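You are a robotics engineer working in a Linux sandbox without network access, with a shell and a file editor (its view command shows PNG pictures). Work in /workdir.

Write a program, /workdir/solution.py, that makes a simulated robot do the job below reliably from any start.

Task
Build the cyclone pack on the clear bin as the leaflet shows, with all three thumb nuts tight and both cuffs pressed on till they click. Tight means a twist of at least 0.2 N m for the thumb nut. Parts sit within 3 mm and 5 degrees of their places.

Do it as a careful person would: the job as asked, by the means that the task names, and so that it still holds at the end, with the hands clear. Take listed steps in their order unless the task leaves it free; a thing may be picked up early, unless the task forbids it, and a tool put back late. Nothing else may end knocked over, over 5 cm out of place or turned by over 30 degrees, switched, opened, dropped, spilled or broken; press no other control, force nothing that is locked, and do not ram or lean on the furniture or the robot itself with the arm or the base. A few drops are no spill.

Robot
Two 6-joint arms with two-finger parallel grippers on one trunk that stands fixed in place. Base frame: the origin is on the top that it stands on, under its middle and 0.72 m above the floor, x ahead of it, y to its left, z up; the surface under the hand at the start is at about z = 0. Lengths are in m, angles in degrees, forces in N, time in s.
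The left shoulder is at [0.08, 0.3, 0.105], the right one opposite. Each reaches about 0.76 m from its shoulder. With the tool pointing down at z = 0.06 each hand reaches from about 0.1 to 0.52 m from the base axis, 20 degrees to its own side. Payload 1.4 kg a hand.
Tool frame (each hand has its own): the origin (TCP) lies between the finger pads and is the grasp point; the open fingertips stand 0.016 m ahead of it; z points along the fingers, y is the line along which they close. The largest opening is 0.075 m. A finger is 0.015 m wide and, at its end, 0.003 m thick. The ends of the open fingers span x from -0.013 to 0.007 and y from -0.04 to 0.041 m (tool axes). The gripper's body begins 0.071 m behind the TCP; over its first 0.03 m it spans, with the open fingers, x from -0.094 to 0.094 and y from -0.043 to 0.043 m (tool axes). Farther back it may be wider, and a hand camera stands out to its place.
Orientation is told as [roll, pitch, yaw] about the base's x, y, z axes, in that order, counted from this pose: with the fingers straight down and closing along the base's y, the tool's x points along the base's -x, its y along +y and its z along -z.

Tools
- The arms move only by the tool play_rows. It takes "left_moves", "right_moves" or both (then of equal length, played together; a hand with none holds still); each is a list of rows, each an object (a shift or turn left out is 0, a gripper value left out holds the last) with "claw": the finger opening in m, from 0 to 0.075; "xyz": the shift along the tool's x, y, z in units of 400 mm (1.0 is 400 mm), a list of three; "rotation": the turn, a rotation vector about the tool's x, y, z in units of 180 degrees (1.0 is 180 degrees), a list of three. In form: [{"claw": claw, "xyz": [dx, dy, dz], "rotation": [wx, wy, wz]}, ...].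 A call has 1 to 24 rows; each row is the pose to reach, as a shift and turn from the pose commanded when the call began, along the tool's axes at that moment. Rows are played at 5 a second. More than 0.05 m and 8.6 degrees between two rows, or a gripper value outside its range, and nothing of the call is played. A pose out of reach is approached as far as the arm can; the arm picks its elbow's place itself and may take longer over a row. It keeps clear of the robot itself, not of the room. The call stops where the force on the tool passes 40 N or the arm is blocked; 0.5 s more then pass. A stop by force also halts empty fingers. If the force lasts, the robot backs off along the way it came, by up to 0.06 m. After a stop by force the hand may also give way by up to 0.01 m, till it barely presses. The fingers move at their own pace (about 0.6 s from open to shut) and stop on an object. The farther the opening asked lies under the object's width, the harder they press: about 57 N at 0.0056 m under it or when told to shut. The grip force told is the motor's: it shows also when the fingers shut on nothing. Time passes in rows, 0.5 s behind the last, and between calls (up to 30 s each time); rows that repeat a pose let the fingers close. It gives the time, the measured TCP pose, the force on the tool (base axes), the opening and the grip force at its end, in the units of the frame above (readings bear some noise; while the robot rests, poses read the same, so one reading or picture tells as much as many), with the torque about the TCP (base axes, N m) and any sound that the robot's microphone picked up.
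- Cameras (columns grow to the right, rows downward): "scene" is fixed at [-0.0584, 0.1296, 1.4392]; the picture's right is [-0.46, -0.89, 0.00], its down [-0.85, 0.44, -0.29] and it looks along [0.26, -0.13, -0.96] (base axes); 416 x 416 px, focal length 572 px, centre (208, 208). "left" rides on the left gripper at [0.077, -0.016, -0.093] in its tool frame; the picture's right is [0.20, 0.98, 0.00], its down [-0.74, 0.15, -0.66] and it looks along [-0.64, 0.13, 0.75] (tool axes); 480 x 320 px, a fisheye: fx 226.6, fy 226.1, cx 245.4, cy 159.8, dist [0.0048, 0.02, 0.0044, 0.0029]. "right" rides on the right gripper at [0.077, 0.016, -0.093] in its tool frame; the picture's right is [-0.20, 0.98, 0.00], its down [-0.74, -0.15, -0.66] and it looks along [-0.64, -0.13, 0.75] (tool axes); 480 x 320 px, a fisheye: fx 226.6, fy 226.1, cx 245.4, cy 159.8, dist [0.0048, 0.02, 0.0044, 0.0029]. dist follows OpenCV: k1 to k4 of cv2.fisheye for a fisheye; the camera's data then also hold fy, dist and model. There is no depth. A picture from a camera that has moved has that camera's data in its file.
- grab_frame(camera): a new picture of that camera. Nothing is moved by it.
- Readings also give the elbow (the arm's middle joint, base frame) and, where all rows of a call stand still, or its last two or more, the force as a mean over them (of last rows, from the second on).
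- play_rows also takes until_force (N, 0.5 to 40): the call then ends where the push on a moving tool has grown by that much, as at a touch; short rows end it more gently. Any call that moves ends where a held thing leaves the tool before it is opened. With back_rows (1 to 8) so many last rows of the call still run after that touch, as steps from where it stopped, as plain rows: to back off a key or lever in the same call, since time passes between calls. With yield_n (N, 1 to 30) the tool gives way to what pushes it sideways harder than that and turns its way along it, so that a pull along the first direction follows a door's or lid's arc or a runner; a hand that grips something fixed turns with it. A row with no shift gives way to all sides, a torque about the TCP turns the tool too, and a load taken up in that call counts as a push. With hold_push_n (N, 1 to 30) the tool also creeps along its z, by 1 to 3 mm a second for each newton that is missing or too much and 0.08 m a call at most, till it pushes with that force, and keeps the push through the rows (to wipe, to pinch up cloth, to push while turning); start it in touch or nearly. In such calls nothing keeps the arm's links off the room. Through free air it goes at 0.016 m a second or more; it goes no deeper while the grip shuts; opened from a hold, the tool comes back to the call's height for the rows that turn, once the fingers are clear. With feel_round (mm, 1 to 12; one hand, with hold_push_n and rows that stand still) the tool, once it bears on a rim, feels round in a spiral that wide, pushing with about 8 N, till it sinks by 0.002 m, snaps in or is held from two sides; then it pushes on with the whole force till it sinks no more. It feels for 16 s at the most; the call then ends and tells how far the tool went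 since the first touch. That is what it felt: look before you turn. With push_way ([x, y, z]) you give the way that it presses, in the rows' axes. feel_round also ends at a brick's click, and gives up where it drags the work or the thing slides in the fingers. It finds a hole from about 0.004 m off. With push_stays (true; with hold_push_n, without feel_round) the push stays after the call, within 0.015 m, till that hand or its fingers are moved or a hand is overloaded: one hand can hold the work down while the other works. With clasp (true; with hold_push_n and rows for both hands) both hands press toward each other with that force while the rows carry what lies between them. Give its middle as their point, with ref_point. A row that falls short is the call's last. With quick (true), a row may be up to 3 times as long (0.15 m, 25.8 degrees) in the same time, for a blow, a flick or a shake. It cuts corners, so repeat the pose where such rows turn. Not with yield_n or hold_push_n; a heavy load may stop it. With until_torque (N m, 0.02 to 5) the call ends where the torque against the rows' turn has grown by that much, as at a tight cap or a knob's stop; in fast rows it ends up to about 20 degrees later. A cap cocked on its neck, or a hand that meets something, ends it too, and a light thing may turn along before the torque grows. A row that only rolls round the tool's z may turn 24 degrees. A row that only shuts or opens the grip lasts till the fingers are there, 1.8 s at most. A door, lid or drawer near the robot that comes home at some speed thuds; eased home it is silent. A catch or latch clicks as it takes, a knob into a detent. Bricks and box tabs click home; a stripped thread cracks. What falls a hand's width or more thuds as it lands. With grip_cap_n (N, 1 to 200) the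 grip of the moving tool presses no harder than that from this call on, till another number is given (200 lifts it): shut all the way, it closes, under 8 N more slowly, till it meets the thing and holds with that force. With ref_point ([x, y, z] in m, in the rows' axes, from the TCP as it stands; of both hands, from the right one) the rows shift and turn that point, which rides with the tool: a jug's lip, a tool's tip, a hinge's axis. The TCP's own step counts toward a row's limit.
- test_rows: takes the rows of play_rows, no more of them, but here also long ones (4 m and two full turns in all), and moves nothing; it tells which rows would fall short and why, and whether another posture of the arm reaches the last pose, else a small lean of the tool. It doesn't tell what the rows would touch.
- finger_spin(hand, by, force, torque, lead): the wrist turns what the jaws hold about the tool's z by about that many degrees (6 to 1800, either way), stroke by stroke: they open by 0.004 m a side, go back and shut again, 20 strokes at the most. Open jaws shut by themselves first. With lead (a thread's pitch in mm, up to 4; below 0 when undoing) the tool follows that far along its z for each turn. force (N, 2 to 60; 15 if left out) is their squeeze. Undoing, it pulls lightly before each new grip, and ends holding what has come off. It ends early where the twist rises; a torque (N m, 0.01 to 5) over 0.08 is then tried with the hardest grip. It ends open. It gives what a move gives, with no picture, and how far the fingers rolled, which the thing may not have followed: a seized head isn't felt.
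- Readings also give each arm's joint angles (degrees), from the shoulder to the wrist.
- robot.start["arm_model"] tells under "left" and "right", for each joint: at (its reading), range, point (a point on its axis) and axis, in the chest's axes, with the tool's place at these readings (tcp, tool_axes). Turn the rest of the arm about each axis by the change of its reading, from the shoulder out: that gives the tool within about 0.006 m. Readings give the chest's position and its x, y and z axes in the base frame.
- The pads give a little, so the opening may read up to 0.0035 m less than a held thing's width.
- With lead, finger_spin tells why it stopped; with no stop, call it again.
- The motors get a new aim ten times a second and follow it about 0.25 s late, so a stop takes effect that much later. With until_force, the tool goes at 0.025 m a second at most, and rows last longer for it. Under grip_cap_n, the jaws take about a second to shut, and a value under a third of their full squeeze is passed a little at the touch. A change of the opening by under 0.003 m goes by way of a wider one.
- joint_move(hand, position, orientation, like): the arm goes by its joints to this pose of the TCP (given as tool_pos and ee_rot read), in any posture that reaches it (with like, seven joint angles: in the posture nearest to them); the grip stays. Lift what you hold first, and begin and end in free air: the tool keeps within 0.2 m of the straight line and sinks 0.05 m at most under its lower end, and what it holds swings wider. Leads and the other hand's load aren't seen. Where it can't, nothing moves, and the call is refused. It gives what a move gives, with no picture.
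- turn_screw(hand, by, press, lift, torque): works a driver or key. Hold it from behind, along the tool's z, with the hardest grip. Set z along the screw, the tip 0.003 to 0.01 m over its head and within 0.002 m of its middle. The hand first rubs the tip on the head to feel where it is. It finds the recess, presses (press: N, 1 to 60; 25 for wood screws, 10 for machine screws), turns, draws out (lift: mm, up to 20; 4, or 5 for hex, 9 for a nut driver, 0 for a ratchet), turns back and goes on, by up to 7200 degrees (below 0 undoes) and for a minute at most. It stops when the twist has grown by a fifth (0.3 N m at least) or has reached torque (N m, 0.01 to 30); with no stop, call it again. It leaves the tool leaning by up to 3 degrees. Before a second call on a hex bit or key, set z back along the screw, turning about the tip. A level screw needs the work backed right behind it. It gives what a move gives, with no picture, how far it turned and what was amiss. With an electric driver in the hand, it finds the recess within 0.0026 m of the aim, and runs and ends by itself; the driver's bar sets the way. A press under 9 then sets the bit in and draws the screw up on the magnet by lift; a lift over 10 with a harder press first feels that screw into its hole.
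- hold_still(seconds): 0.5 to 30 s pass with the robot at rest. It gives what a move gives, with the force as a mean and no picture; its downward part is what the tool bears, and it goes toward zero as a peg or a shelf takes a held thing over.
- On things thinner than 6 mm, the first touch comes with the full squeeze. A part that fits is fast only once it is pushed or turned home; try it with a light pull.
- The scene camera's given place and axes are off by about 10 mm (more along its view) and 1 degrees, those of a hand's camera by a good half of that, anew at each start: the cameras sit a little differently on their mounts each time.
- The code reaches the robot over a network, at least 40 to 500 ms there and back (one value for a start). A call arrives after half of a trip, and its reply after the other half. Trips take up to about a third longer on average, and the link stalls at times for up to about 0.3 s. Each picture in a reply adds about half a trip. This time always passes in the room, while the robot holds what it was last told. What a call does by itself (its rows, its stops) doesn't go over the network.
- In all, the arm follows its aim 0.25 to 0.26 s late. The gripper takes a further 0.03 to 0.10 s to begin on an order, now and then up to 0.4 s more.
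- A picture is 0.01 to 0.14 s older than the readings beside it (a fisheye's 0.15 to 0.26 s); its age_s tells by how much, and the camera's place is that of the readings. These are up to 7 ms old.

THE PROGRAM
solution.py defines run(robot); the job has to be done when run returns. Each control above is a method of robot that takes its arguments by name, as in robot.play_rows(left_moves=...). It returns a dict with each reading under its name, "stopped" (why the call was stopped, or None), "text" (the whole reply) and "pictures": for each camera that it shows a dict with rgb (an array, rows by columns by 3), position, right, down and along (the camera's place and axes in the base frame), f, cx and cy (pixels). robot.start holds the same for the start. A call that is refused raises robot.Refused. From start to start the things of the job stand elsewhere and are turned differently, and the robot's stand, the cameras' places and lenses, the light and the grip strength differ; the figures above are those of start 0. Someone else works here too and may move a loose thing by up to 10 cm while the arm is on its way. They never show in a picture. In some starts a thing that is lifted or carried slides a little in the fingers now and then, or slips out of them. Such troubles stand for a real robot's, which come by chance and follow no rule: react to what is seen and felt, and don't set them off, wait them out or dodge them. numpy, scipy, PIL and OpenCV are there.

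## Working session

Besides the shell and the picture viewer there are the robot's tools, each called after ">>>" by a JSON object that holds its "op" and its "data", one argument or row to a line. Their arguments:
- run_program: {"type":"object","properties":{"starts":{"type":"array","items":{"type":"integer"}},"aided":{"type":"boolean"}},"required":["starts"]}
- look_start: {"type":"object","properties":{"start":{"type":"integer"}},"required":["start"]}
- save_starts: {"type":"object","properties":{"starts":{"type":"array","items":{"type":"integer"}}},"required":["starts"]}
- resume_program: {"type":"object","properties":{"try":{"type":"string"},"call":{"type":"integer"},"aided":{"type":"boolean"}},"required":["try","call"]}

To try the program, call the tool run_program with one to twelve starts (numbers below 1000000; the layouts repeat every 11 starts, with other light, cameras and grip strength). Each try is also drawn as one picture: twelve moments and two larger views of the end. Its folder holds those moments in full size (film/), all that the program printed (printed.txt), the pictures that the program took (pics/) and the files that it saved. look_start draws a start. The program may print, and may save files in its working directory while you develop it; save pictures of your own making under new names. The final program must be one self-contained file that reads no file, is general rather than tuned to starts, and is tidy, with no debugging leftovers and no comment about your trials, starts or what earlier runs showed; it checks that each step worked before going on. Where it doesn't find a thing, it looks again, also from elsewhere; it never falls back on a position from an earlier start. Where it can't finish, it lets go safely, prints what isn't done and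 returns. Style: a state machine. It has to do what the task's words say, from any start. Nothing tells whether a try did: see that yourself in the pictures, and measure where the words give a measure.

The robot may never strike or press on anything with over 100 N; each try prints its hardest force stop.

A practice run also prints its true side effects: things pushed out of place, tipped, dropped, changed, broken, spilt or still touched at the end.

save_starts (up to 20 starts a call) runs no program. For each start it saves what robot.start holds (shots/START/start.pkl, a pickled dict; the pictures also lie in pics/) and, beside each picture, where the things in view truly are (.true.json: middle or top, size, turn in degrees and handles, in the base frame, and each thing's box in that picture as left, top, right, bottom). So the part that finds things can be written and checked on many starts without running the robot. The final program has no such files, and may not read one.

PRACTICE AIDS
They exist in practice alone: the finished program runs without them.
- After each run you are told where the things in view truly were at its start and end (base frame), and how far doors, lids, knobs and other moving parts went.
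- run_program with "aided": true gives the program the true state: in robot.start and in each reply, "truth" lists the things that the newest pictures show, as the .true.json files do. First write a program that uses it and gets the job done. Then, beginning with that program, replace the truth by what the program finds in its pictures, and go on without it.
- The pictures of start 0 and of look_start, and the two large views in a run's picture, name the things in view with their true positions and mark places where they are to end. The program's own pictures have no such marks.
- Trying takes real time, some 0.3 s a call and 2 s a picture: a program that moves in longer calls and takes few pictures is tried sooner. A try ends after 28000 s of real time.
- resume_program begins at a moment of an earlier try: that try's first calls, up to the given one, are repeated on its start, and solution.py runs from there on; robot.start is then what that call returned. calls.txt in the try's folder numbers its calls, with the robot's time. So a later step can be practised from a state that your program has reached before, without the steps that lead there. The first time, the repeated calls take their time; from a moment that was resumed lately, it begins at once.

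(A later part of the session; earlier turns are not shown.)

```bash
cd /workdir; ls; wc -l src/*.py dev/*.py; cat mk.sh; cat src/a_base.py
```

```text
__pycache__
dev
mk.sh
pics
runs
shots
solution.py
src
src_old
start0
v
   347 src/a_base.py
   124 src/b_calib.py
   221 src/c_fit.py
   143 src/d_parts.py
   161 src/e_arm.py
   146 src/f_plan.py
    21 dev/an1.py
    41 dev/ba.py
    19 dev/c1.py
    10 dev/c2.py
    29 dev/c3.py
    10 dev/c4.py
    14 dev/c5.py
    16 dev/c6.py
     9 dev/c7.py
    20 dev/c8.py
    21 dev/c9.py
    41 dev/dv.py
    22 dev/e1.py
    45 dev/e2.py
    25 dev/f1.py
    14 dev/f2.py
    51 dev/gba.py
     8 dev/h1.py
    12 dev/h2.py
    48 dev/h3.py
    12 dev/h4.py
    13 dev/h5.py
    20 dev/k1.py
    18 dev/k2.py
    16 dev/k3.py
    32 dev/kfit.py
    36 dev/kin0.py
    64 dev/lib0.py
    15 dev/mont.py
    12 dev/p1.py
    17 dev/p2.py
     6 dev/p3.py
    54 dev/sfm.py
    36 dev/shapefit.py
    34 dev/shapes0.py
    81 dev/t1.py
    17 dev/t2.py
    30 dev/t_common.py
  2131 total
#!/bin/bash
# usage: mk.sh tail-file "python assignments"
cat src/*.py dev/t_common.py $1 > solution.py; echo -e "$2" >> solution.py; python3 -m py_compile solution.py
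"""Builds the cyclone pack on the clear bin with two arms and their hand cameras."""
import math
import time

import cv2
import numpy as np
import scipy.sparse as sparse
from scipy.spatial import ConvexHull
from scipy.spatial.transform import Rotation

cv2.setNumThreads(1)

HANDS = ("left", "right")
SIDE = {"left": 1, "right": -1}
JOINTS = [0, 1, 3, 4, 5, 6]
TOOL_DOWN = np.diag([-1.0, 1.0, -1.0])
UP = np.array([0.0, 0.0, 1.0])
MM = 0.001


# ---------------------------------------------------------------- geometry

def norm(v):
    return math.sqrt(float(np.dot(v, v)))


def wrap(degrees):
    return (degrees + 180.0) % 360.0 - 180.0


def turn(vector):
    """Rotation matrix of a rotation vector."""
    angle = norm(vector)
    if angle < 1e-12:
        return np.eye(3)
    x, y, z = np.asarray(vector) / angle
    c, s = math.cos(angle), math.sin(angle)
    d = 1 - c
    return np.array([[c + x * x * d, x * y * d - z * s, x * z * d + y * s],
                     [x * y * d + z * s, c + y * y * d, y * z * d - x * s],
                     [x * z * d - y * s, y * z * d + x * s, c + z * z * d]])


def turn_vector(R):
    """Rotation vector of a rotation matrix."""
    v = 0.5 * np.array([R[2, 1] - R[1, 2], R[0, 2] - R[2, 0], R[1, 0] - R[0, 1]])
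    s, c = norm(v), 0.5 * (R[0, 0] + R[1, 1] + R[2, 2] - 1)
    if c < -0.9:
        return Rotation.from_matrix(R).as_rotvec()
    return v if s < 1e-9 else v * (math.atan2(s, c) / s)


def yaw_turn(degrees):
    return turn(UP * math.radians(degrees))


def pose(position=(0, 0, 0), R=None):
    T = np.eye(4)
    T[:3, 3] = position
    if R is not None:
        T[:3, :3] = R
    return T


def inverse(T):
    return pose(-T[:3, :3].T @ T[:3, 3], T[:3, :3].T)


def apply(T, points):
    return np.asarray(points) @ T[:3, :3].T + T[:3, 3]


def shifted(T, shift):
    return pose(T[:3, 3] + shift, T[:3, :3])


def nudged(T, step):
    """T moved by step[:3] and turned about its own origin by step[3:] (outer axes)."""
    return pose(T[:3, 3] + step[:3], turn(step[3:]) @ T[:3, :3])


def gap(A, B):
    """The step that nudges A onto B."""
    return np.concatenate([B[:3, 3] - A[:3, 3], turn_vector(B[:3, :3] @ A[:3, :3].T)])


def yaw_of(T):
    return math.degrees(math.atan2(T[1, 0] - T[0, 1], T[0, 0] + T[1, 1]))


def lean_of(T):
    return math.degrees(math.acos(min(1.0, max(-1.0, T[2, 2]))))


def tool_axes(heading, tilt):
    """Fingers leaning by tilt towards heading, closing along a level line."""
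    return yaw_turn(heading) @ turn([0, -math.radians(tilt), 0]) @ TOOL_DOWN


def read_pose(reply, hand):
    R = Rotation.from_euler("xyz", reply[hand + "_ee_rot"], degrees=True).as_matrix()
    return pose(reply[hand + "_tool_pos"], R @ TOOL_DOWN)


def read_joints(reply, hand):
    return np.radians(np.array(reply[hand + "_joint angles"], float)[JOINTS])


def cross_rows(a, b):
    return a[..., [1, 2, 0]] * b[..., [2, 0, 1]] - a[..., [2, 0, 1]] * b[..., [1, 2, 0]]


def angle_about(axis, a, b):
    """The turn about axis that takes the direction a nearest to b."""
    return math.atan2(axis @ cross_rows(a, b), a @ b - (a @ axis) * (b @ axis))


# ---------------------------------------------------------------- arm model

class Chain:
    """Kinematics of one arm and the errors between its readings and its true pose."""

    OFFSETS, MOUNT, SAG = slice(0, 6), slice(6, 12), slice(12, 16)
    LENS, BASE, LINKS = slice(16, 20), slice(20, 26), slice(26, 41)
    ERROR_MEAN = np.r_[np.zeros(12), np.radians([0.06, 0.16, 0.25, 0.5]), 0.5, 0.4, np.zeros(23)]
    ERROR_SPREAD = np.r_[np.radians([1, 1, 1.5, 3, 3, 4]), [7 * MM] * 3, np.radians([0.5] * 3),
                         np.radians([0.03, 0.07, 0.12, 0.3]), 0.4, 0.4, 0.6, 0.6,
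                         6 * MM, 6 * MM, 3 * MM, np.radians([0.6, 0.6, 0.3]), [0.6 * MM] * 15]
    PLAY = np.radians([0.11, 0.02, 0.02, 0.02, 0.06, 0.03])

    def __init__(self, model, chest):
        self.zero = np.radians(np.array(model["at"])[JOINTS])
        self.limits = np.radians(np.array(model["range"])[JOINTS])
        self.points = np.array(model["point"])[JOINTS] + chest
        axes = np.array(model["axis"])[JOINTS]
        self.axes = axes / np.linalg.norm(axes, axis=1)[:, None]
        R = Rotation.from_matrix(np.array(model["tool_axes"]).T).as_matrix()
        self.tool = pose(np.array(model["tcp"]) + chest, R)
        self.errors = self.ERROR_MEAN.copy()

    def frames(self, q, flawed=False):
        """Tool pose, a point on and the direction of each joint axis, and each link's turn."""
        R, t = np.eye(3), np.zeros(3)
        if flawed:
            base, links = self.errors[self.BASE], self.errors[self.LINKS].reshape(5, 3)
            R = turn(base[3:])
            t = self.points[0] + base[:3] - R @ self.points[0]
        points, axes, turns = np.empty((6, 3)), np.empty((6, 3)), []
        for i in range(6):
            points[i] = R @ self.points[i] + t
            axes[i] = R @ self.axes[i]
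            Q = turn(axes[i] * (q[i] - self.zero[i]))
            R, t = Q @ R, Q @ (t - points[i]) + points[i]
            turns.append(R)
            if flawed and i < 5:
                t = t + R @ links[i]
        return pose(t, R) @ self.tool, points, axes, turns

    def forward(self, q):
        """The pose of the tool as the robot reads and commands it."""
        return self.frames(q)[0]

    def true_angles(self, q, drift):
        """drift tells, from -1 to 1, on which side of its play each joint lies."""
        angles = q + self.errors[self.OFFSETS] - self.PLAY * drift
        angles[1:5] += self.errors[self.SAG] * self.weight_torque(q)[1:5]
        return angles

    def true_pose(self, q, drift=0.0):
        return self.frames(self.true_angles(q, drift), True)[0]

    def mount(self):
        error = self.errors[self.MOUNT]
        return pose(error[:3], turn(error[3:]))

    def error_slopes(self, q, camera):
        """How the camera's pose (6) and lens (4) change with each of the errors."""
        _, pivots, axes, turns = self.frames(self.true_angles(q, 0.0), True)
        eye, slopes = camera[:3, 3], np.zeros((10, len(self.errors)))
        joints = np.vstack([cross_rows(axes, eye - pivots).T, axes.T])
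        slopes[:6, self.OFFSETS] = joints
        slopes[:6, self.MOUNT] = np.kron(np.eye(2), camera[:3, :3])
        slopes[:6, self.SAG] = joints[:, 1:5] * self.weight_torque(q)[1:5]
        slopes[6:, self.LENS] = np.eye(4)
        slopes[:6, self.BASE] = np.eye(6)
        slopes[:3, self.BASE][:, 3:] = cross_rows(np.eye(3), eye - pivots[0]).T
        slopes[:3, self.LINKS] = np.hstack(turns[:5])
        return slopes

    def weight_torque(self, q):
        """Torque of the arm's own weight on each joint."""
        T, p, axes, _ = self.frames(q)
        centres = [(p[1] + p[2]) / 2, (p[2] + p[3]) / 2, (p[3] + p[4]) / 2, p[5],
                   apply(T, [-0.04, 0, -0.09])]
        torque = np.zeros(6)
        for link, (mass, centre) in enumerate(zip((1.2, 0.9, 0.4, 0.4, 0.6), centres)):
            lever = centre - p[:link + 2]
            a = axes[:link + 2]
            torque[:link + 2] += 9.81 * mass * (a[:, 1] * lever[:, 0] - a[:, 0] * lever[:, 1])
        return torque

    def jacobian(self, q, flawed=False):
        T, points, axes, _ = self.frames(q, flawed)
        return T, np.vstack([cross_rows(axes, T[:3, 3] - points).T, axes.T])

    def guess(self, T):
        """Joint angles for T in closed form, good to a degree or two, and whatever their limits."""
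        p, axes = self.points, self.axes
        wrist = p[4] + axes[4] * ((p[5] - p[4]) @ axes[4])
        motion = T @ inverse(self.tool)
        swing = angle_about(axes[0], wrist - p[0], apply(motion, wrist) - p[0])
        motion = pose(p[0], turn(-swing * axes[0])) @ pose(-p[0]) @ motion
        last = motion[:3, :3] @ axes[5]
        pitch = angle_about(axes[1], axes[4], cross_rows(axes[1], last))
        R = turn(pitch * axes[1])
        bend = angle_about(axes[4], axes[5], R.T @ last)
        roll = turn_vector((R @ turn(bend * axes[4])).T @ motion[:3, :3]) @ axes[5]
        span = apply(motion, wrist) - R @ (wrist - p[3]) - p[1]
        upper, fore = p[2] - p[1], p[3] - p[2]
        a, b, c = norm(upper), norm(fore), norm(span)
        elbow = math.acos(min(1.0, max(-1.0, (c * c - a * a - b * b) / (2 * a * b))))
        elbow -= angle_about(axes[1], upper, fore)
        shoulder = angle_about(axes[1], upper + turn(elbow * axes[1]) @ fore, span)
        q = self.zero + [swing, shoulder, elbow, pitch - shoulder - elbow, bend, roll]
        return (q - self.errors[self.OFFSETS] + math.pi) % (2 * math.pi) - math.pi

    def solve(self, T, margin=3.0):
        """Joint readings at which the tool truly is at T, or None."""
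        low = self.limits[:, 0] + math.radians(margin)
        high = self.limits[:, 1] - math.radians(margin)
        low[2] = max(low[2], math.radians(14))
        q = self.guess(T)
        for step in range(6):
            slack = 0.0 if step > 1 else 0.1
            if (q < low - slack).any() or (q > high + slack).any():
                return None
            now, J = self.jacobian(self.true_angles(q, 0.0), True)
            error = gap(now, T)
            if step > 1 and norm(error) < 5e-5:
                return q
            q = q + J.T @ np.linalg.solve(J @ J.T + 1e-7 * np.eye(6), error)
        return None

    def fine_angles(self, q, T):
        """The joint readings q made finer by the reading T of the tool's pose."""
        now, J = self.jacobian(q)
        weight = np.r_[[12.0] * 3, [1.0] * 3]
        J = J * weight[:, None]
        return q + np.linalg.solve(J.T @ J + np.eye(6), J.T @ (gap(now, T) * weight))


# ---------------------------------------------------------------- cameras

def hull_planes(corners):
    """Faces of the convex body with these corners (mm)."""
    return np.unique(ConvexHull(np.array(corners) * MM).equations.round(7), axis=0)


def finger_piece(*levels):
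    return hull_planes([(x, y, z) for z, back, thick in levels for x in (7, back) for y in (0, thick)])


FINGER_HULLS = [finger_piece((16, -5, 2.8), (9, -10.5, 3.9), (-11.8, -29, 7.4)),
                finger_piece((-11.8, -29, 7.4), (-45, -59, 21.4), (-58, -72, 25))]
PALM_HULL = hull_planes([(x, y, z) for x in (-94, 8) for y in (-50, 50) for z in (-54, -130)])


class View:
    """A hand camera's picture with its calibrated pose."""

    def __init__(self, picture, hand, chain, q, drift, opening):
        self.rgb = np.asarray(picture["rgb"])
        self.hand, self.chain, self.q, self.drift, self.opening = hand, chain, q, drift, opening
        axes = np.c_[picture["right"], picture["down"], picture["along"]]
        read = pose(picture["position"], Rotation.from_matrix(axes).as_matrix())
        self.on_tool = inverse(chain.forward(q)) @ read
        self.told = np.array([picture["f"], picture["fy"], picture["cx"], picture["cy"]], float)
        self.dist = np.array(picture["dist"], float)
        self.gradient = None
        self.recalibrate()

    def recalibrate(self):
        self.tool = self.chain.true_pose(self.q, self.drift)
        self.T = self.tool @ self.on_tool @ self.chain.mount()
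        self.lens = self.told + self.chain.errors[Chain.LENS]

    def inside(self, pixels):
        u, v = pixels[..., 0], pixels[..., 1]
        return (u > 3) & (u < 476) & (v > 3) & (v < 316) & (np.hypot(u - 245, v - 160) < 245)

    def behind_hand(self, points, margin=1.2 * MM):
        """Whether the camera's own hand hides each point."""
        back = inverse(self.tool)
        eye = apply(back, self.T[:3, 3])
        way = apply(back, points) - eye
        pieces = [(PALM_HULL, np.ones(3), 0.0)]
        pieces += [(planes, np.array([1, side, 1]), self.opening / 2) for planes in FINGER_HULLS for side in (-1, 1)]
        hidden = np.zeros(len(points), bool)
        for planes, mirror, out in pieces:
            rate = (way * mirror) @ planes[:, :3].T + 1e-12
            share = (margin - planes[:, 3] - planes[:, :3] @ (eye * mirror - [0, out, 0])) / rate
            enter = np.where(rate < 0, share, 0).max(1)
            hidden |= enter < np.where(rate > 0, share, 1).min(1, initial=1)
        return hidden

    def free_pixels(self):
        """Mask of the pixels that show the room."""
        pixels = np.dstack(np.meshgrid(np.arange(120), np.arange(80))).reshape(-1, 2) * 4 + 1.5
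        free = self.inside(pixels) & ~self.behind_hand(self.T[:3, 3] + self.rays(pixels), 3 * MM)
        return np.kron(free.reshape(80, 120), np.ones((4, 4))).astype(np.uint8)

    def slopes(self):
        """Colour gradients along x and y, on a scale that does not depend on the light."""
        if self.gradient is None:
            light = cv2.GaussianBlur((self.rgb.astype(np.float32) / 180) ** 2.2, (0, 0), 0.6)
            around = cv2.blur(cv2.blur(light.mean(2), (15, 15)), (15, 15)) + 0.03
            self.gradient = np.dstack([cv2.Scharr(light, -1, 1, 0), cv2.Scharr(light, -1, 0, 1)])
            self.gradient *= (2.6 * around ** -0.8)[..., None]
        return self.gradient

    def bend(self, angle):
        k, a = self.dist, angle * angle
        return angle * (1 + a * (k[0] + a * (k[1] + a * (k[2] + a * k[3]))))

    def pixels_of(self, X):
        """Pixels of points given in the camera's frame."""
        r = np.hypot(X[..., 0], X[..., 1]) + 1e-12
        scale = self.bend(np.arctan2(r, X[..., 2])) / r
        return X[..., :2] * scale[..., None] * self.lens[:2] + self.lens[2:]

    def project(self, points):
        return self.pixels_of((np.asarray(points) - self.T[:3, 3]) @ self.T[:3, :3])

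    def bearings(self, pixels):
        """Unit rays of pixels in the camera's frame."""
        xy = (np.asarray(pixels, float) - self.lens[2:]) / self.lens[:2]
        r = np.hypot(xy[..., 0], xy[..., 1]) + 1e-12
        table = np.linspace(0, 1.5, 600)
        angle = np.interp(r, self.bend(table), table)
        return np.concatenate([xy * (np.sin(angle) / r)[..., None], np.cos(angle)[..., None]], -1)

    def rays(self, pixels):
        return self.bearings(pixels) @ self.T[:3, :3].T

    def on_plane(self, pixels, height):
        ray = self.rays(pixels)
        return self.T[:3, 3] + ray * ((height - self.T[2, 3]) / ray[..., 2])[..., None]
```

```bash
cd /workdir; cat src/b_calib.py src/c_fit.py
```

```text
# ---------------------------------------------------------------- self-calibration

def feature_tracks(views, masks):
    """Picture points that show the same spot of the room in three or more views."""
    sift = cv2.SIFT_create(nfeatures=700, contrastThreshold=0.02)
    found = []
    for view in views:
        grey = cv2.cvtColor(view.rgb, cv2.COLOR_RGB2GRAY)
        keys, codes = sift.detectAndCompute(grey, masks[view.hand])
        if codes is None:
            keys, codes = [], np.ones((0, 128), np.float32)
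        pixels = np.array([k.pt for k in keys]).reshape(-1, 2) - 0.25
        found.append((pixels, np.sqrt(codes / codes.sum(1, keepdims=True)), view.bearings(pixels)))
    parent = {}

    def root(item):
        while parent.setdefault(item, item) != item:
            parent[item] = parent[parent[item]]
            item = parent[item]
        return item

    for i, (_, codes_i, rays_i) in enumerate(found):
        for j, (_, codes_j, rays_j) in enumerate(found[:i]):
            if min(len(codes_i), len(codes_j)) < 20 or views[i].T[:3, 2] @ views[j].T[:3, 2] < 0.1:
                continue
            distance = 2 - 2 * codes_i @ codes_j.T
            rows = np.arange(len(distance))
            best = distance.argmin(1)
            mutual = distance.argmin(0)[best] == rows
            first = distance[rows, best]
            distance[rows, best] = 9
            a = rows[mutual & (first < 0.6 * distance.min(1))]
            b = best[a]
            if len(a) < 15:
                continue
            _, inlier = cv2.findEssentialMat(rays_i[a, :2] / rays_i[a, 2:], rays_j[b, :2] / rays_j[b, 2:],
                                             np.eye(3), cv2.USAC_FAST, 0.99, 0.006, 200)
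            if inlier is not None and inlier.sum() >= 14:
                for x, y in zip(a[inlier[:, 0] > 0], b[inlier[:, 0] > 0]):
                    parent[root((i, x))] = root((j, y))
    groups = {}
    for item in list(parent):
        groups.setdefault(root(item), []).append(item)
    return [[(i, found[i][0][k]) for i, k in group] for group in groups.values()
            if len(group) >= 3 and len({i for i, _ in group}) == len(group)]


def calibrate(views, masks):
    """Bundle adjustment of both arms' errors; returns the median pixel error and the track count."""
    tracks = feature_tracks(views, masks)
    if len(tracks) < 60:
        return np.inf, len(tracks)
    view_of = np.array([i for track in tracks for i, _ in track])
    point_of = np.array([k for k, track in enumerate(tracks) for _ in track])
    seen = np.array([pixel for track in tracks for _, pixel in track])
    members = [np.flatnonzero(view_of == i) for i in range(len(views))]
    chains = {view.hand: view.chain for view in views}
    count, width = len(views), len(Chain.ERROR_MEAN)
    offset = {hand: 6 * count + width * k for k, hand in enumerate(chains)}
    slack = np.zeros((count, 6))

    rays = np.empty((len(seen), 3))
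    for view, rows in zip(views, members):
        rays[rows] = view.rays(seen[rows])
    eyes = np.array([view.T[:3, 3] for view in views])[view_of]
    across = np.eye(3) - rays[:, :, None] * rays[:, None, :]
    A, b = np.zeros((len(tracks), 3, 3)), np.zeros((len(tracks), 3))
    np.add.at(A, point_of, across + 0.005 * np.eye(3))
    np.add.at(b, point_of, np.einsum("nij,nj->ni", across, eyes) + 0.005 * (eyes + 0.4 * rays))
    points = np.linalg.solve(A, b[..., None])[..., 0]

    for step in range(26):
        residual = np.empty((len(seen), 2))
        by_point, by_view = np.empty((len(seen), 2, 3)), np.empty((len(seen), 2, 10))
        link = np.zeros((10 * count, 6 * count + width * len(chains)))
        for i, (view, rows) in enumerate(zip(views, members)):
            view.recalibrate()
            view.T = nudged(view.T, slack[i])
            P = points[point_of[rows]]
            pixels = view.project(P)
            residual[rows] = pixels - seen[rows]
            slope = np.stack([(view.project(P + e) - pixels) * 1e6 for e in np.eye(3) * 1e-6], -1)
            by_point[rows] = slope
            by_view[rows, :, :3] = -slope
            by_view[rows, :, 3:6] = cross_rows(slope, (P - view.T[:3, 3])[:, None, :])
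            by_view[rows, :, 6:8] = ((pixels - view.lens[2:]) / view.lens[:2])[:, :, None] * np.eye(2)
            by_view[rows, :, 8:] = np.eye(2)
            _, pivots, axes = view.chain.frames(view.q + view.chain.joint_error(view.q))
            joints = np.vstack([cross_rows(axes, view.T[:3, 3] - pivots).T, axes.T])
            block = link[10 * i:10 * i + 10, offset[view.hand]:offset[view.hand] + width]
            block[:6, :6] = joints
            block[:3, 6:9] = block[3:6, 9:12] = view.T[:3, :3]
            block[:6, 12:15] = joints[:, 1:4] * view.chain.weight_torque(view.q)[1:4]
            block[6:, 15:] = np.eye(4)
            link[10 * i:10 * i + 6, 6 * i:6 * i + 6] = np.eye(6)
        scale = max(0.5, 20 * 0.8 ** step)
        weight = 1 / np.sqrt(scale ** 2 + (residual ** 2).sum(1))
        order = np.arange(len(seen) + 1)
        Jv = sparse.bsr_matrix((by_view * weight[:, None, None], view_of, order),
                               shape=(2 * len(seen), 10 * count)).tocsr()
        Jp = sparse.bsr_matrix((by_point * weight[:, None, None], point_of, order),
                               shape=(2 * len(seen), 3 * len(tracks))).tocsr()
        r = (residual * weight[:, None]).ravel()
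        D = np.tile(100 * np.eye(3), (len(tracks), 1, 1))
        np.add.at(D, point_of, np.einsum("nki,nkj,n->nij", by_point, by_point, weight ** 2))
        D_inverse = sparse.bsr_matrix((np.linalg.inv(D), np.arange(len(tracks)),
                                       np.arange(len(tracks) + 1))).tocsr()
        B = Jv.T @ Jp
        BD = B @ D_inverse
        prior = np.r_[np.tile([0.3 * MM] * 3 + [0.001] * 3, count),
                      np.tile(Chain.ERROR_SPREAD, len(chains))] ** -2.0
        state = np.concatenate([slack.ravel()] + [c.errors - Chain.ERROR_MEAN for c in chains.values()])
        H = link.T @ (Jv.T @ Jv - BD @ B.T).toarray() @ link + np.diag(prior)
        change = -np.linalg.solve(H, link.T @ (Jv.T @ r - BD @ (Jp.T @ r)) + prior * state)
        points -= (D_inverse @ (Jp.T @ r + B.T @ (link @ change))).reshape(-1, 3)
        slack += change[:6 * count].reshape(count, 6)
        for hand, chain in chains.items():
            chain.errors += change[offset[hand]:offset[hand] + width]
    for view, own in zip(views, slack):
        view.recalibrate()
        view.T = nudged(view.T, own)
    return float(np.median(np.linalg.norm(residual, axis=1))), len(tracks)


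# ---------------------------------------------------------------- shapes and their outlines

class Shape:
    """A rigid thing made of turned solids and straight edges; measures are in mm.

    A solid is (x, y, profile). Its profile runs through points (r, z) with the material on the
    left; a third entry marks a rim that shows even where it is no outline. Holes (x, y, r) go
    through flat faces. A line is (start, end).
    """

    def __init__(self, solids, holes=(), lines=()):
        walls, rims = [], []
        for x, y, profile in solids:
            normals = []
            for a, b in zip(profile, profile[1:]):
                length = math.hypot(b[0] - a[0], b[1] - a[1]) + 1e-9
                normals.append(((b[1] - a[1]) / length, (a[0] - b[0]) / length))
                walls.append((x, y, a[0], a[1], b[0], b[1]))
            for k, corner in enumerate(profile):
                closed = profile[0][:2] == profile[-1][:2]
                if corner[0] <= 0 or (closed and k == len(profile) - 1):
                    continue
                before = normals[k - 1] if k or closed else normals[0]
                after = normals[min(k, len(normals) - 1)]
                shows = len(corner) > 2
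                if not shows and before[0] * after[1] - before[1] * after[0] <= 0.01:
                    continue
                count = int(min(72, max(14, 2.2 * corner[0])))
                for angle in (np.arange(count) + 0.5) * 2 * math.pi / count:
                    c, s = math.cos(angle), math.sin(angle)
                    rims.append((x + corner[0] * c, y + corner[0] * s, corner[1], -s, c, 0,
                                 before[0] * c, before[0] * s, before[1],
                                 after[0] * c, after[0] * s, after[1], shows))
        for start, end in lines:
            start, end = np.array(start, float), np.array(end, float)
            length = norm(end - start)
            count = max(2, int(length / 4))
            for share in (np.arange(count) + 0.5) / count:
                rims.append((*(start + share * (end - start)), *((end - start) / length), *[0] * 6, 1))
        rims = np.array(rims, float).reshape(-1, 13)
        self.rim_points, self.rim_ways = rims[:, :3] * MM, rims[:, 3:6]
        self.rim_faces, self.rim_shows = (rims[:, 6:9], rims[:, 9:12]), rims[:, 12] > 0
        walls = np.array(walls, float).reshape(-1, 6) * MM
        flat = np.abs(walls[:, 5] - walls[:, 3]) < 1e-6
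        self.flats, self.slopes = walls[flat], walls[~flat]
        self.holes = np.array(holes, float).reshape(-1, 3) * MM
        self.height = walls[:, [3, 5]].max() if len(walls) else 0.0
        self.radius = (np.hypot(walls[:, 0], walls[:, 1]) + walls[:, [2, 4]].max(1)).max() if len(walls) else 0.0
        sides = []
        for x, y, r0, z0, r1, z1 in self.slopes[self.slopes[:, 5] > self.slopes[:, 3] + 4.5 * MM]:
            count = int((z1 - z0) / (2.2 * MM))
            for share in (np.arange(count) + 0.5) / count:
                sides.append((x, y, r0 + share * (r1 - r0), z0 + share * (z1 - z0), (r1 - r0) / (z1 - z0)))
        self.sides = np.array(sides).reshape(-1, 5)

    def edges(self, eye):
        """Points and directions of the edges that would show from eye if nothing hid them."""
        sight = eye - self.rim_points
        facing = [(sight * face).sum(1) for face in self.rim_faces]
        keep = self.rim_shows | (facing[0] * facing[1] < 0)
        points, ways = [self.rim_points[keep]], [self.rim_ways[keep]]
        x, y, r, z, slope = self.sides.T
        cosine = (r + slope * (eye[2] - z)) / (np.hypot(eye[0] - x, eye[1] - y) + 1e-9)
        keep = np.abs(cosine) < 0.97
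        for sign in (-1, 1):
            angle = np.arctan2(eye[1] - y, eye[0] - x) + sign * np.arccos(np.clip(cosine, -1, 1))
            c, s = np.cos(angle), np.sin(angle)
            points.append(np.c_[x + r * c, y + r * s, z][keep])
            ways.append(np.c_[slope * c, slope * s, np.ones_like(c)][keep])
        return np.concatenate(points), np.concatenate(ways)

    def hides(self, points, eye):
        """Whether the shape lies between each point and eye."""
        way = eye - points
        way /= np.linalg.norm(way, axis=1)[:, None]
        px, py, pz = points.T[:, :, None]
        dx, dy, dz = way.T[:, :, None]
        near = 0.6 * MM
        x, y, r0, z0, r1, _ = self.flats.T
        s = (z0 - pz) / np.where(np.abs(dz) < 1e-9, 1e-9, dz)
        X, Y = px + s * dx, py + s * dy
        r = np.hypot(X - x, Y - y)
        hit = (s > near) & ((r - r0) * (r - r1) < 0)
        if len(self.holes):
            i, j = np.nonzero(hit)
            hx, hy, hr = self.holes.T
            hit[i, j] = ~(np.hypot(X[i, j, None] - hx, Y[i, j, None] - hy) < hr).any(1)
        hidden = hit.any(1)
        x, y, r0, z0, r1, z1 = self.slopes.T
        slope = (r1 - r0) / (z1 - z0)
        radius = r0 + slope * (pz - z0) - 0.05 * MM * np.sign(z1 - z0)
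        a = dx * dx + dy * dy - (slope * dz) ** 2
        a = np.where(np.abs(a) < 1e-9, 1e-9, a)
        b = (px - x) * dx + (py - y) * dy - radius * slope * dz
        disc = b * b - a * ((px - x) ** 2 + (py - y) ** 2 - radius ** 2)
        root = np.sqrt(np.maximum(disc, 0))
        for s in ((-b - root) / a, (-b + root) / a):
            z = pz + s * dz
            hidden |= ((disc > 0) & (s > near) & ((z - z0) * (z - z1) < 0)).any(1)
        return hidden


def hidden_by(bodies, points, eye):
    """Whether any of the bodies (shape, pose) lies between each point and eye."""
    hidden = np.zeros(len(points), bool)
    way = eye - points
    length = np.linalg.norm(way, axis=1)
    for shape, T in bodies:
        offset = apply(T, [0, 0, shape.height / 2]) - points
        along = np.clip((offset * way).sum(1) / length ** 2, 0, 1)
        reach = math.hypot(shape.radius, shape.height / 2)
        rows = np.flatnonzero(~hidden & (np.linalg.norm(offset - along[:, None] * way, axis=1) < reach))
        if len(rows):
            back = inverse(T)
            hidden[rows] = shape.hides(apply(back, points[rows]), apply(back, eye))
    return hidden


def sample(image, pixels):
    """Bilinear samples of an image at an array of pixels."""
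    pixels = np.asarray(pixels, np.float32)
    flat = pixels.reshape(-1, 2)
    if not len(flat):
        return np.zeros(pixels.shape[:-1] + image.shape[2:], image.dtype)
    padded = np.zeros((-(-len(flat) // 512) * 512, 2), np.float32)
    padded[:len(flat)] = flat
    values = cv2.remap(image, padded.reshape(-1, 512, 2), None, cv2.INTER_LINEAR)
    return values.reshape((-1,) + image.shape[2:])[:len(flat)].reshape(pixels.shape[:-1] + image.shape[2:])


class Trace:
    """The edges of a shape that show in one view, and the picture's edges beside them."""

    STEP = 0.5

    def __init__(self, view, shape, T, others=(), reach=4.0):
        self.view = view
        eye = view.T[:3, 3]
        points, ways = shape.edges(apply(inverse(T), eye))
        pixels = view.project(apply(T, points))
        keep = np.flatnonzero(view.inside(pixels))
        keep = keep[~view.behind_hand(apply(T, points[keep]))]
        keep = keep[~hidden_by([(shape, T), *others], apply(T, points[keep]), eye)]
        self.points, self.pixels = points[keep], pixels[keep]
        along = view.project(apply(T, self.points + 0.1 * MM * ways[keep])) - self.pixels
        along /= np.linalg.norm(along, axis=1)[:, None] + 1e-12
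        self.normals = np.c_[-along[:, 1], along[:, 0]]
        self.offsets = np.arange(-reach - self.STEP, reach + self.STEP + 0.01, self.STEP)
        spots = self.pixels[:, None, :] + self.offsets[:, None] * self.normals[:, None, :]
        slopes = sample(view.slopes(), spots).reshape(len(keep), len(self.offsets), 2, 3)
        across = np.linalg.norm(np.einsum("nkac,na->nkc", slopes, self.normals), axis=2)
        sideways = np.linalg.norm(np.einsum("nkac,na->nkc", slopes, along), axis=2)
        left, middle, right = across[:, :-2], across[:, 1:-1], across[:, 2:]
        peak = (middle > left) & (middle >= right) & (middle > 1.3 * sideways[:, 1:-1])
        peak &= view.inside(spots[:, 1:-1])
        bend = np.minimum(left + right - 2 * middle, -1e-6)
        self.found = self.offsets[1:-1] + self.STEP * np.clip(0.5 * (left - right) / bend, -0.5, 0.5)
        strength = np.where(peak, middle, 0)
        self.trust = strength ** 2 / (strength ** 2 + 5.0 ** 2)
        self.trust *= np.sqrt(strength / (strength.max(1, keepdims=True, initial=0) + 1e-6))

    def moved(self, T):
        """How far each edge point has moved across its edge when the shape is at T."""
        return ((self.view.project(apply(T, self.points)) - self.pixels) * self.normals).sum(1)

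    def match(self, moved, width):
        """Distance to the likeliest picture edge and the weight that it deserves."""
        miss = self.found - moved[:, None]
        weight = self.trust / (1 + (miss / width) ** 2) ** 2
        rows, best = np.arange(len(miss)), weight.argmax(1)
        return miss[rows, best], weight[rows, best]


class Fit:
    """Result of a fit: the motion, the share of edges found, their number and what stays unsure."""

    def __init__(self, T, quality, count, spread, step):
        self.T, self.quality, self.count, self.spread, self.step = T, quality, count, spread, step


def fit_shapes(bodies, views, spread, frame, others=(), reach=4.0, start=None):
    """Finds the one motion that lays the bodies (shape, pose) on the edges in the views.

    spread tells how large it may be: three shifts and three turns in the axes of frame.
    The search begins at start. The result's T is the motion.
    """
    spread = np.maximum(np.array(spread, float), 1e-7)
    free = np.flatnonzero(spread > 1e-6)
    back = inverse(frame)

    def motion(x):
        return frame @ pose(x[:3], turn(x[3:])) @ back

    x = np.zeros(6) if start is None else np.array(start, float)
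    quality, count, H = 0.0, 0, np.diag(spread[free] ** -2.0)
    for span, widths in ((reach, (0.7 * reach, 0.5 * reach, 0.35 * reach, 1.2)), (2.5, (1.2, 0.9, 0.7, 0.7))):
        moved = [(shape, motion(x) @ T) for shape, T in bodies]
        traces = [(Trace(view, shape, T, [*others, *moved[:k], *moved[k + 1:]], span), bodies[k][1])
                  for view in views for k, (shape, T) in enumerate(moved)]
        traces = [(trace, T) for trace, T in traces if len(trace.points) >= 6]
        if not traces:
            return Fit(motion(x), 0.0, 0, spread, x)
        count = sum(len(trace.points) for trace, _ in traces)
        J = np.stack([np.concatenate([trace.moved(motion(x + 1e-5 * np.eye(6)[k]) @ T) for trace, T in traces])
                      for k in free], 1) * 1e5
        traces = [trace for trace, _ in traces]
        bounds = np.cumsum([len(trace.points) for trace in traces])[:-1]
        share = np.concatenate([np.full(len(t.points), min(1.0, 80 / len(t.points))) for t in traces])
        begun = x.copy()
        for width in np.repeat(widths, 2):
            shifts = np.split(J @ (x - begun)[free], bounds)
            miss, weight = map(np.concatenate, zip(*[t.match(m, width) for t, m in zip(traces, shifts)]))
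            quality = float(weight.mean())
            weight = weight * share / max(0.6, 0.6 * width) ** 2
            H = J.T @ (J * weight[:, None]) + np.diag(spread[free] ** -2.0)
            x[free] += np.linalg.solve(H, J.T @ (weight * miss) - x[free] / spread[free] ** 2)
    left = np.zeros(6)
    left[free] = np.sqrt(np.diag(np.linalg.inv(H)))
    return Fit(motion(x), quality, count, left, x)
```

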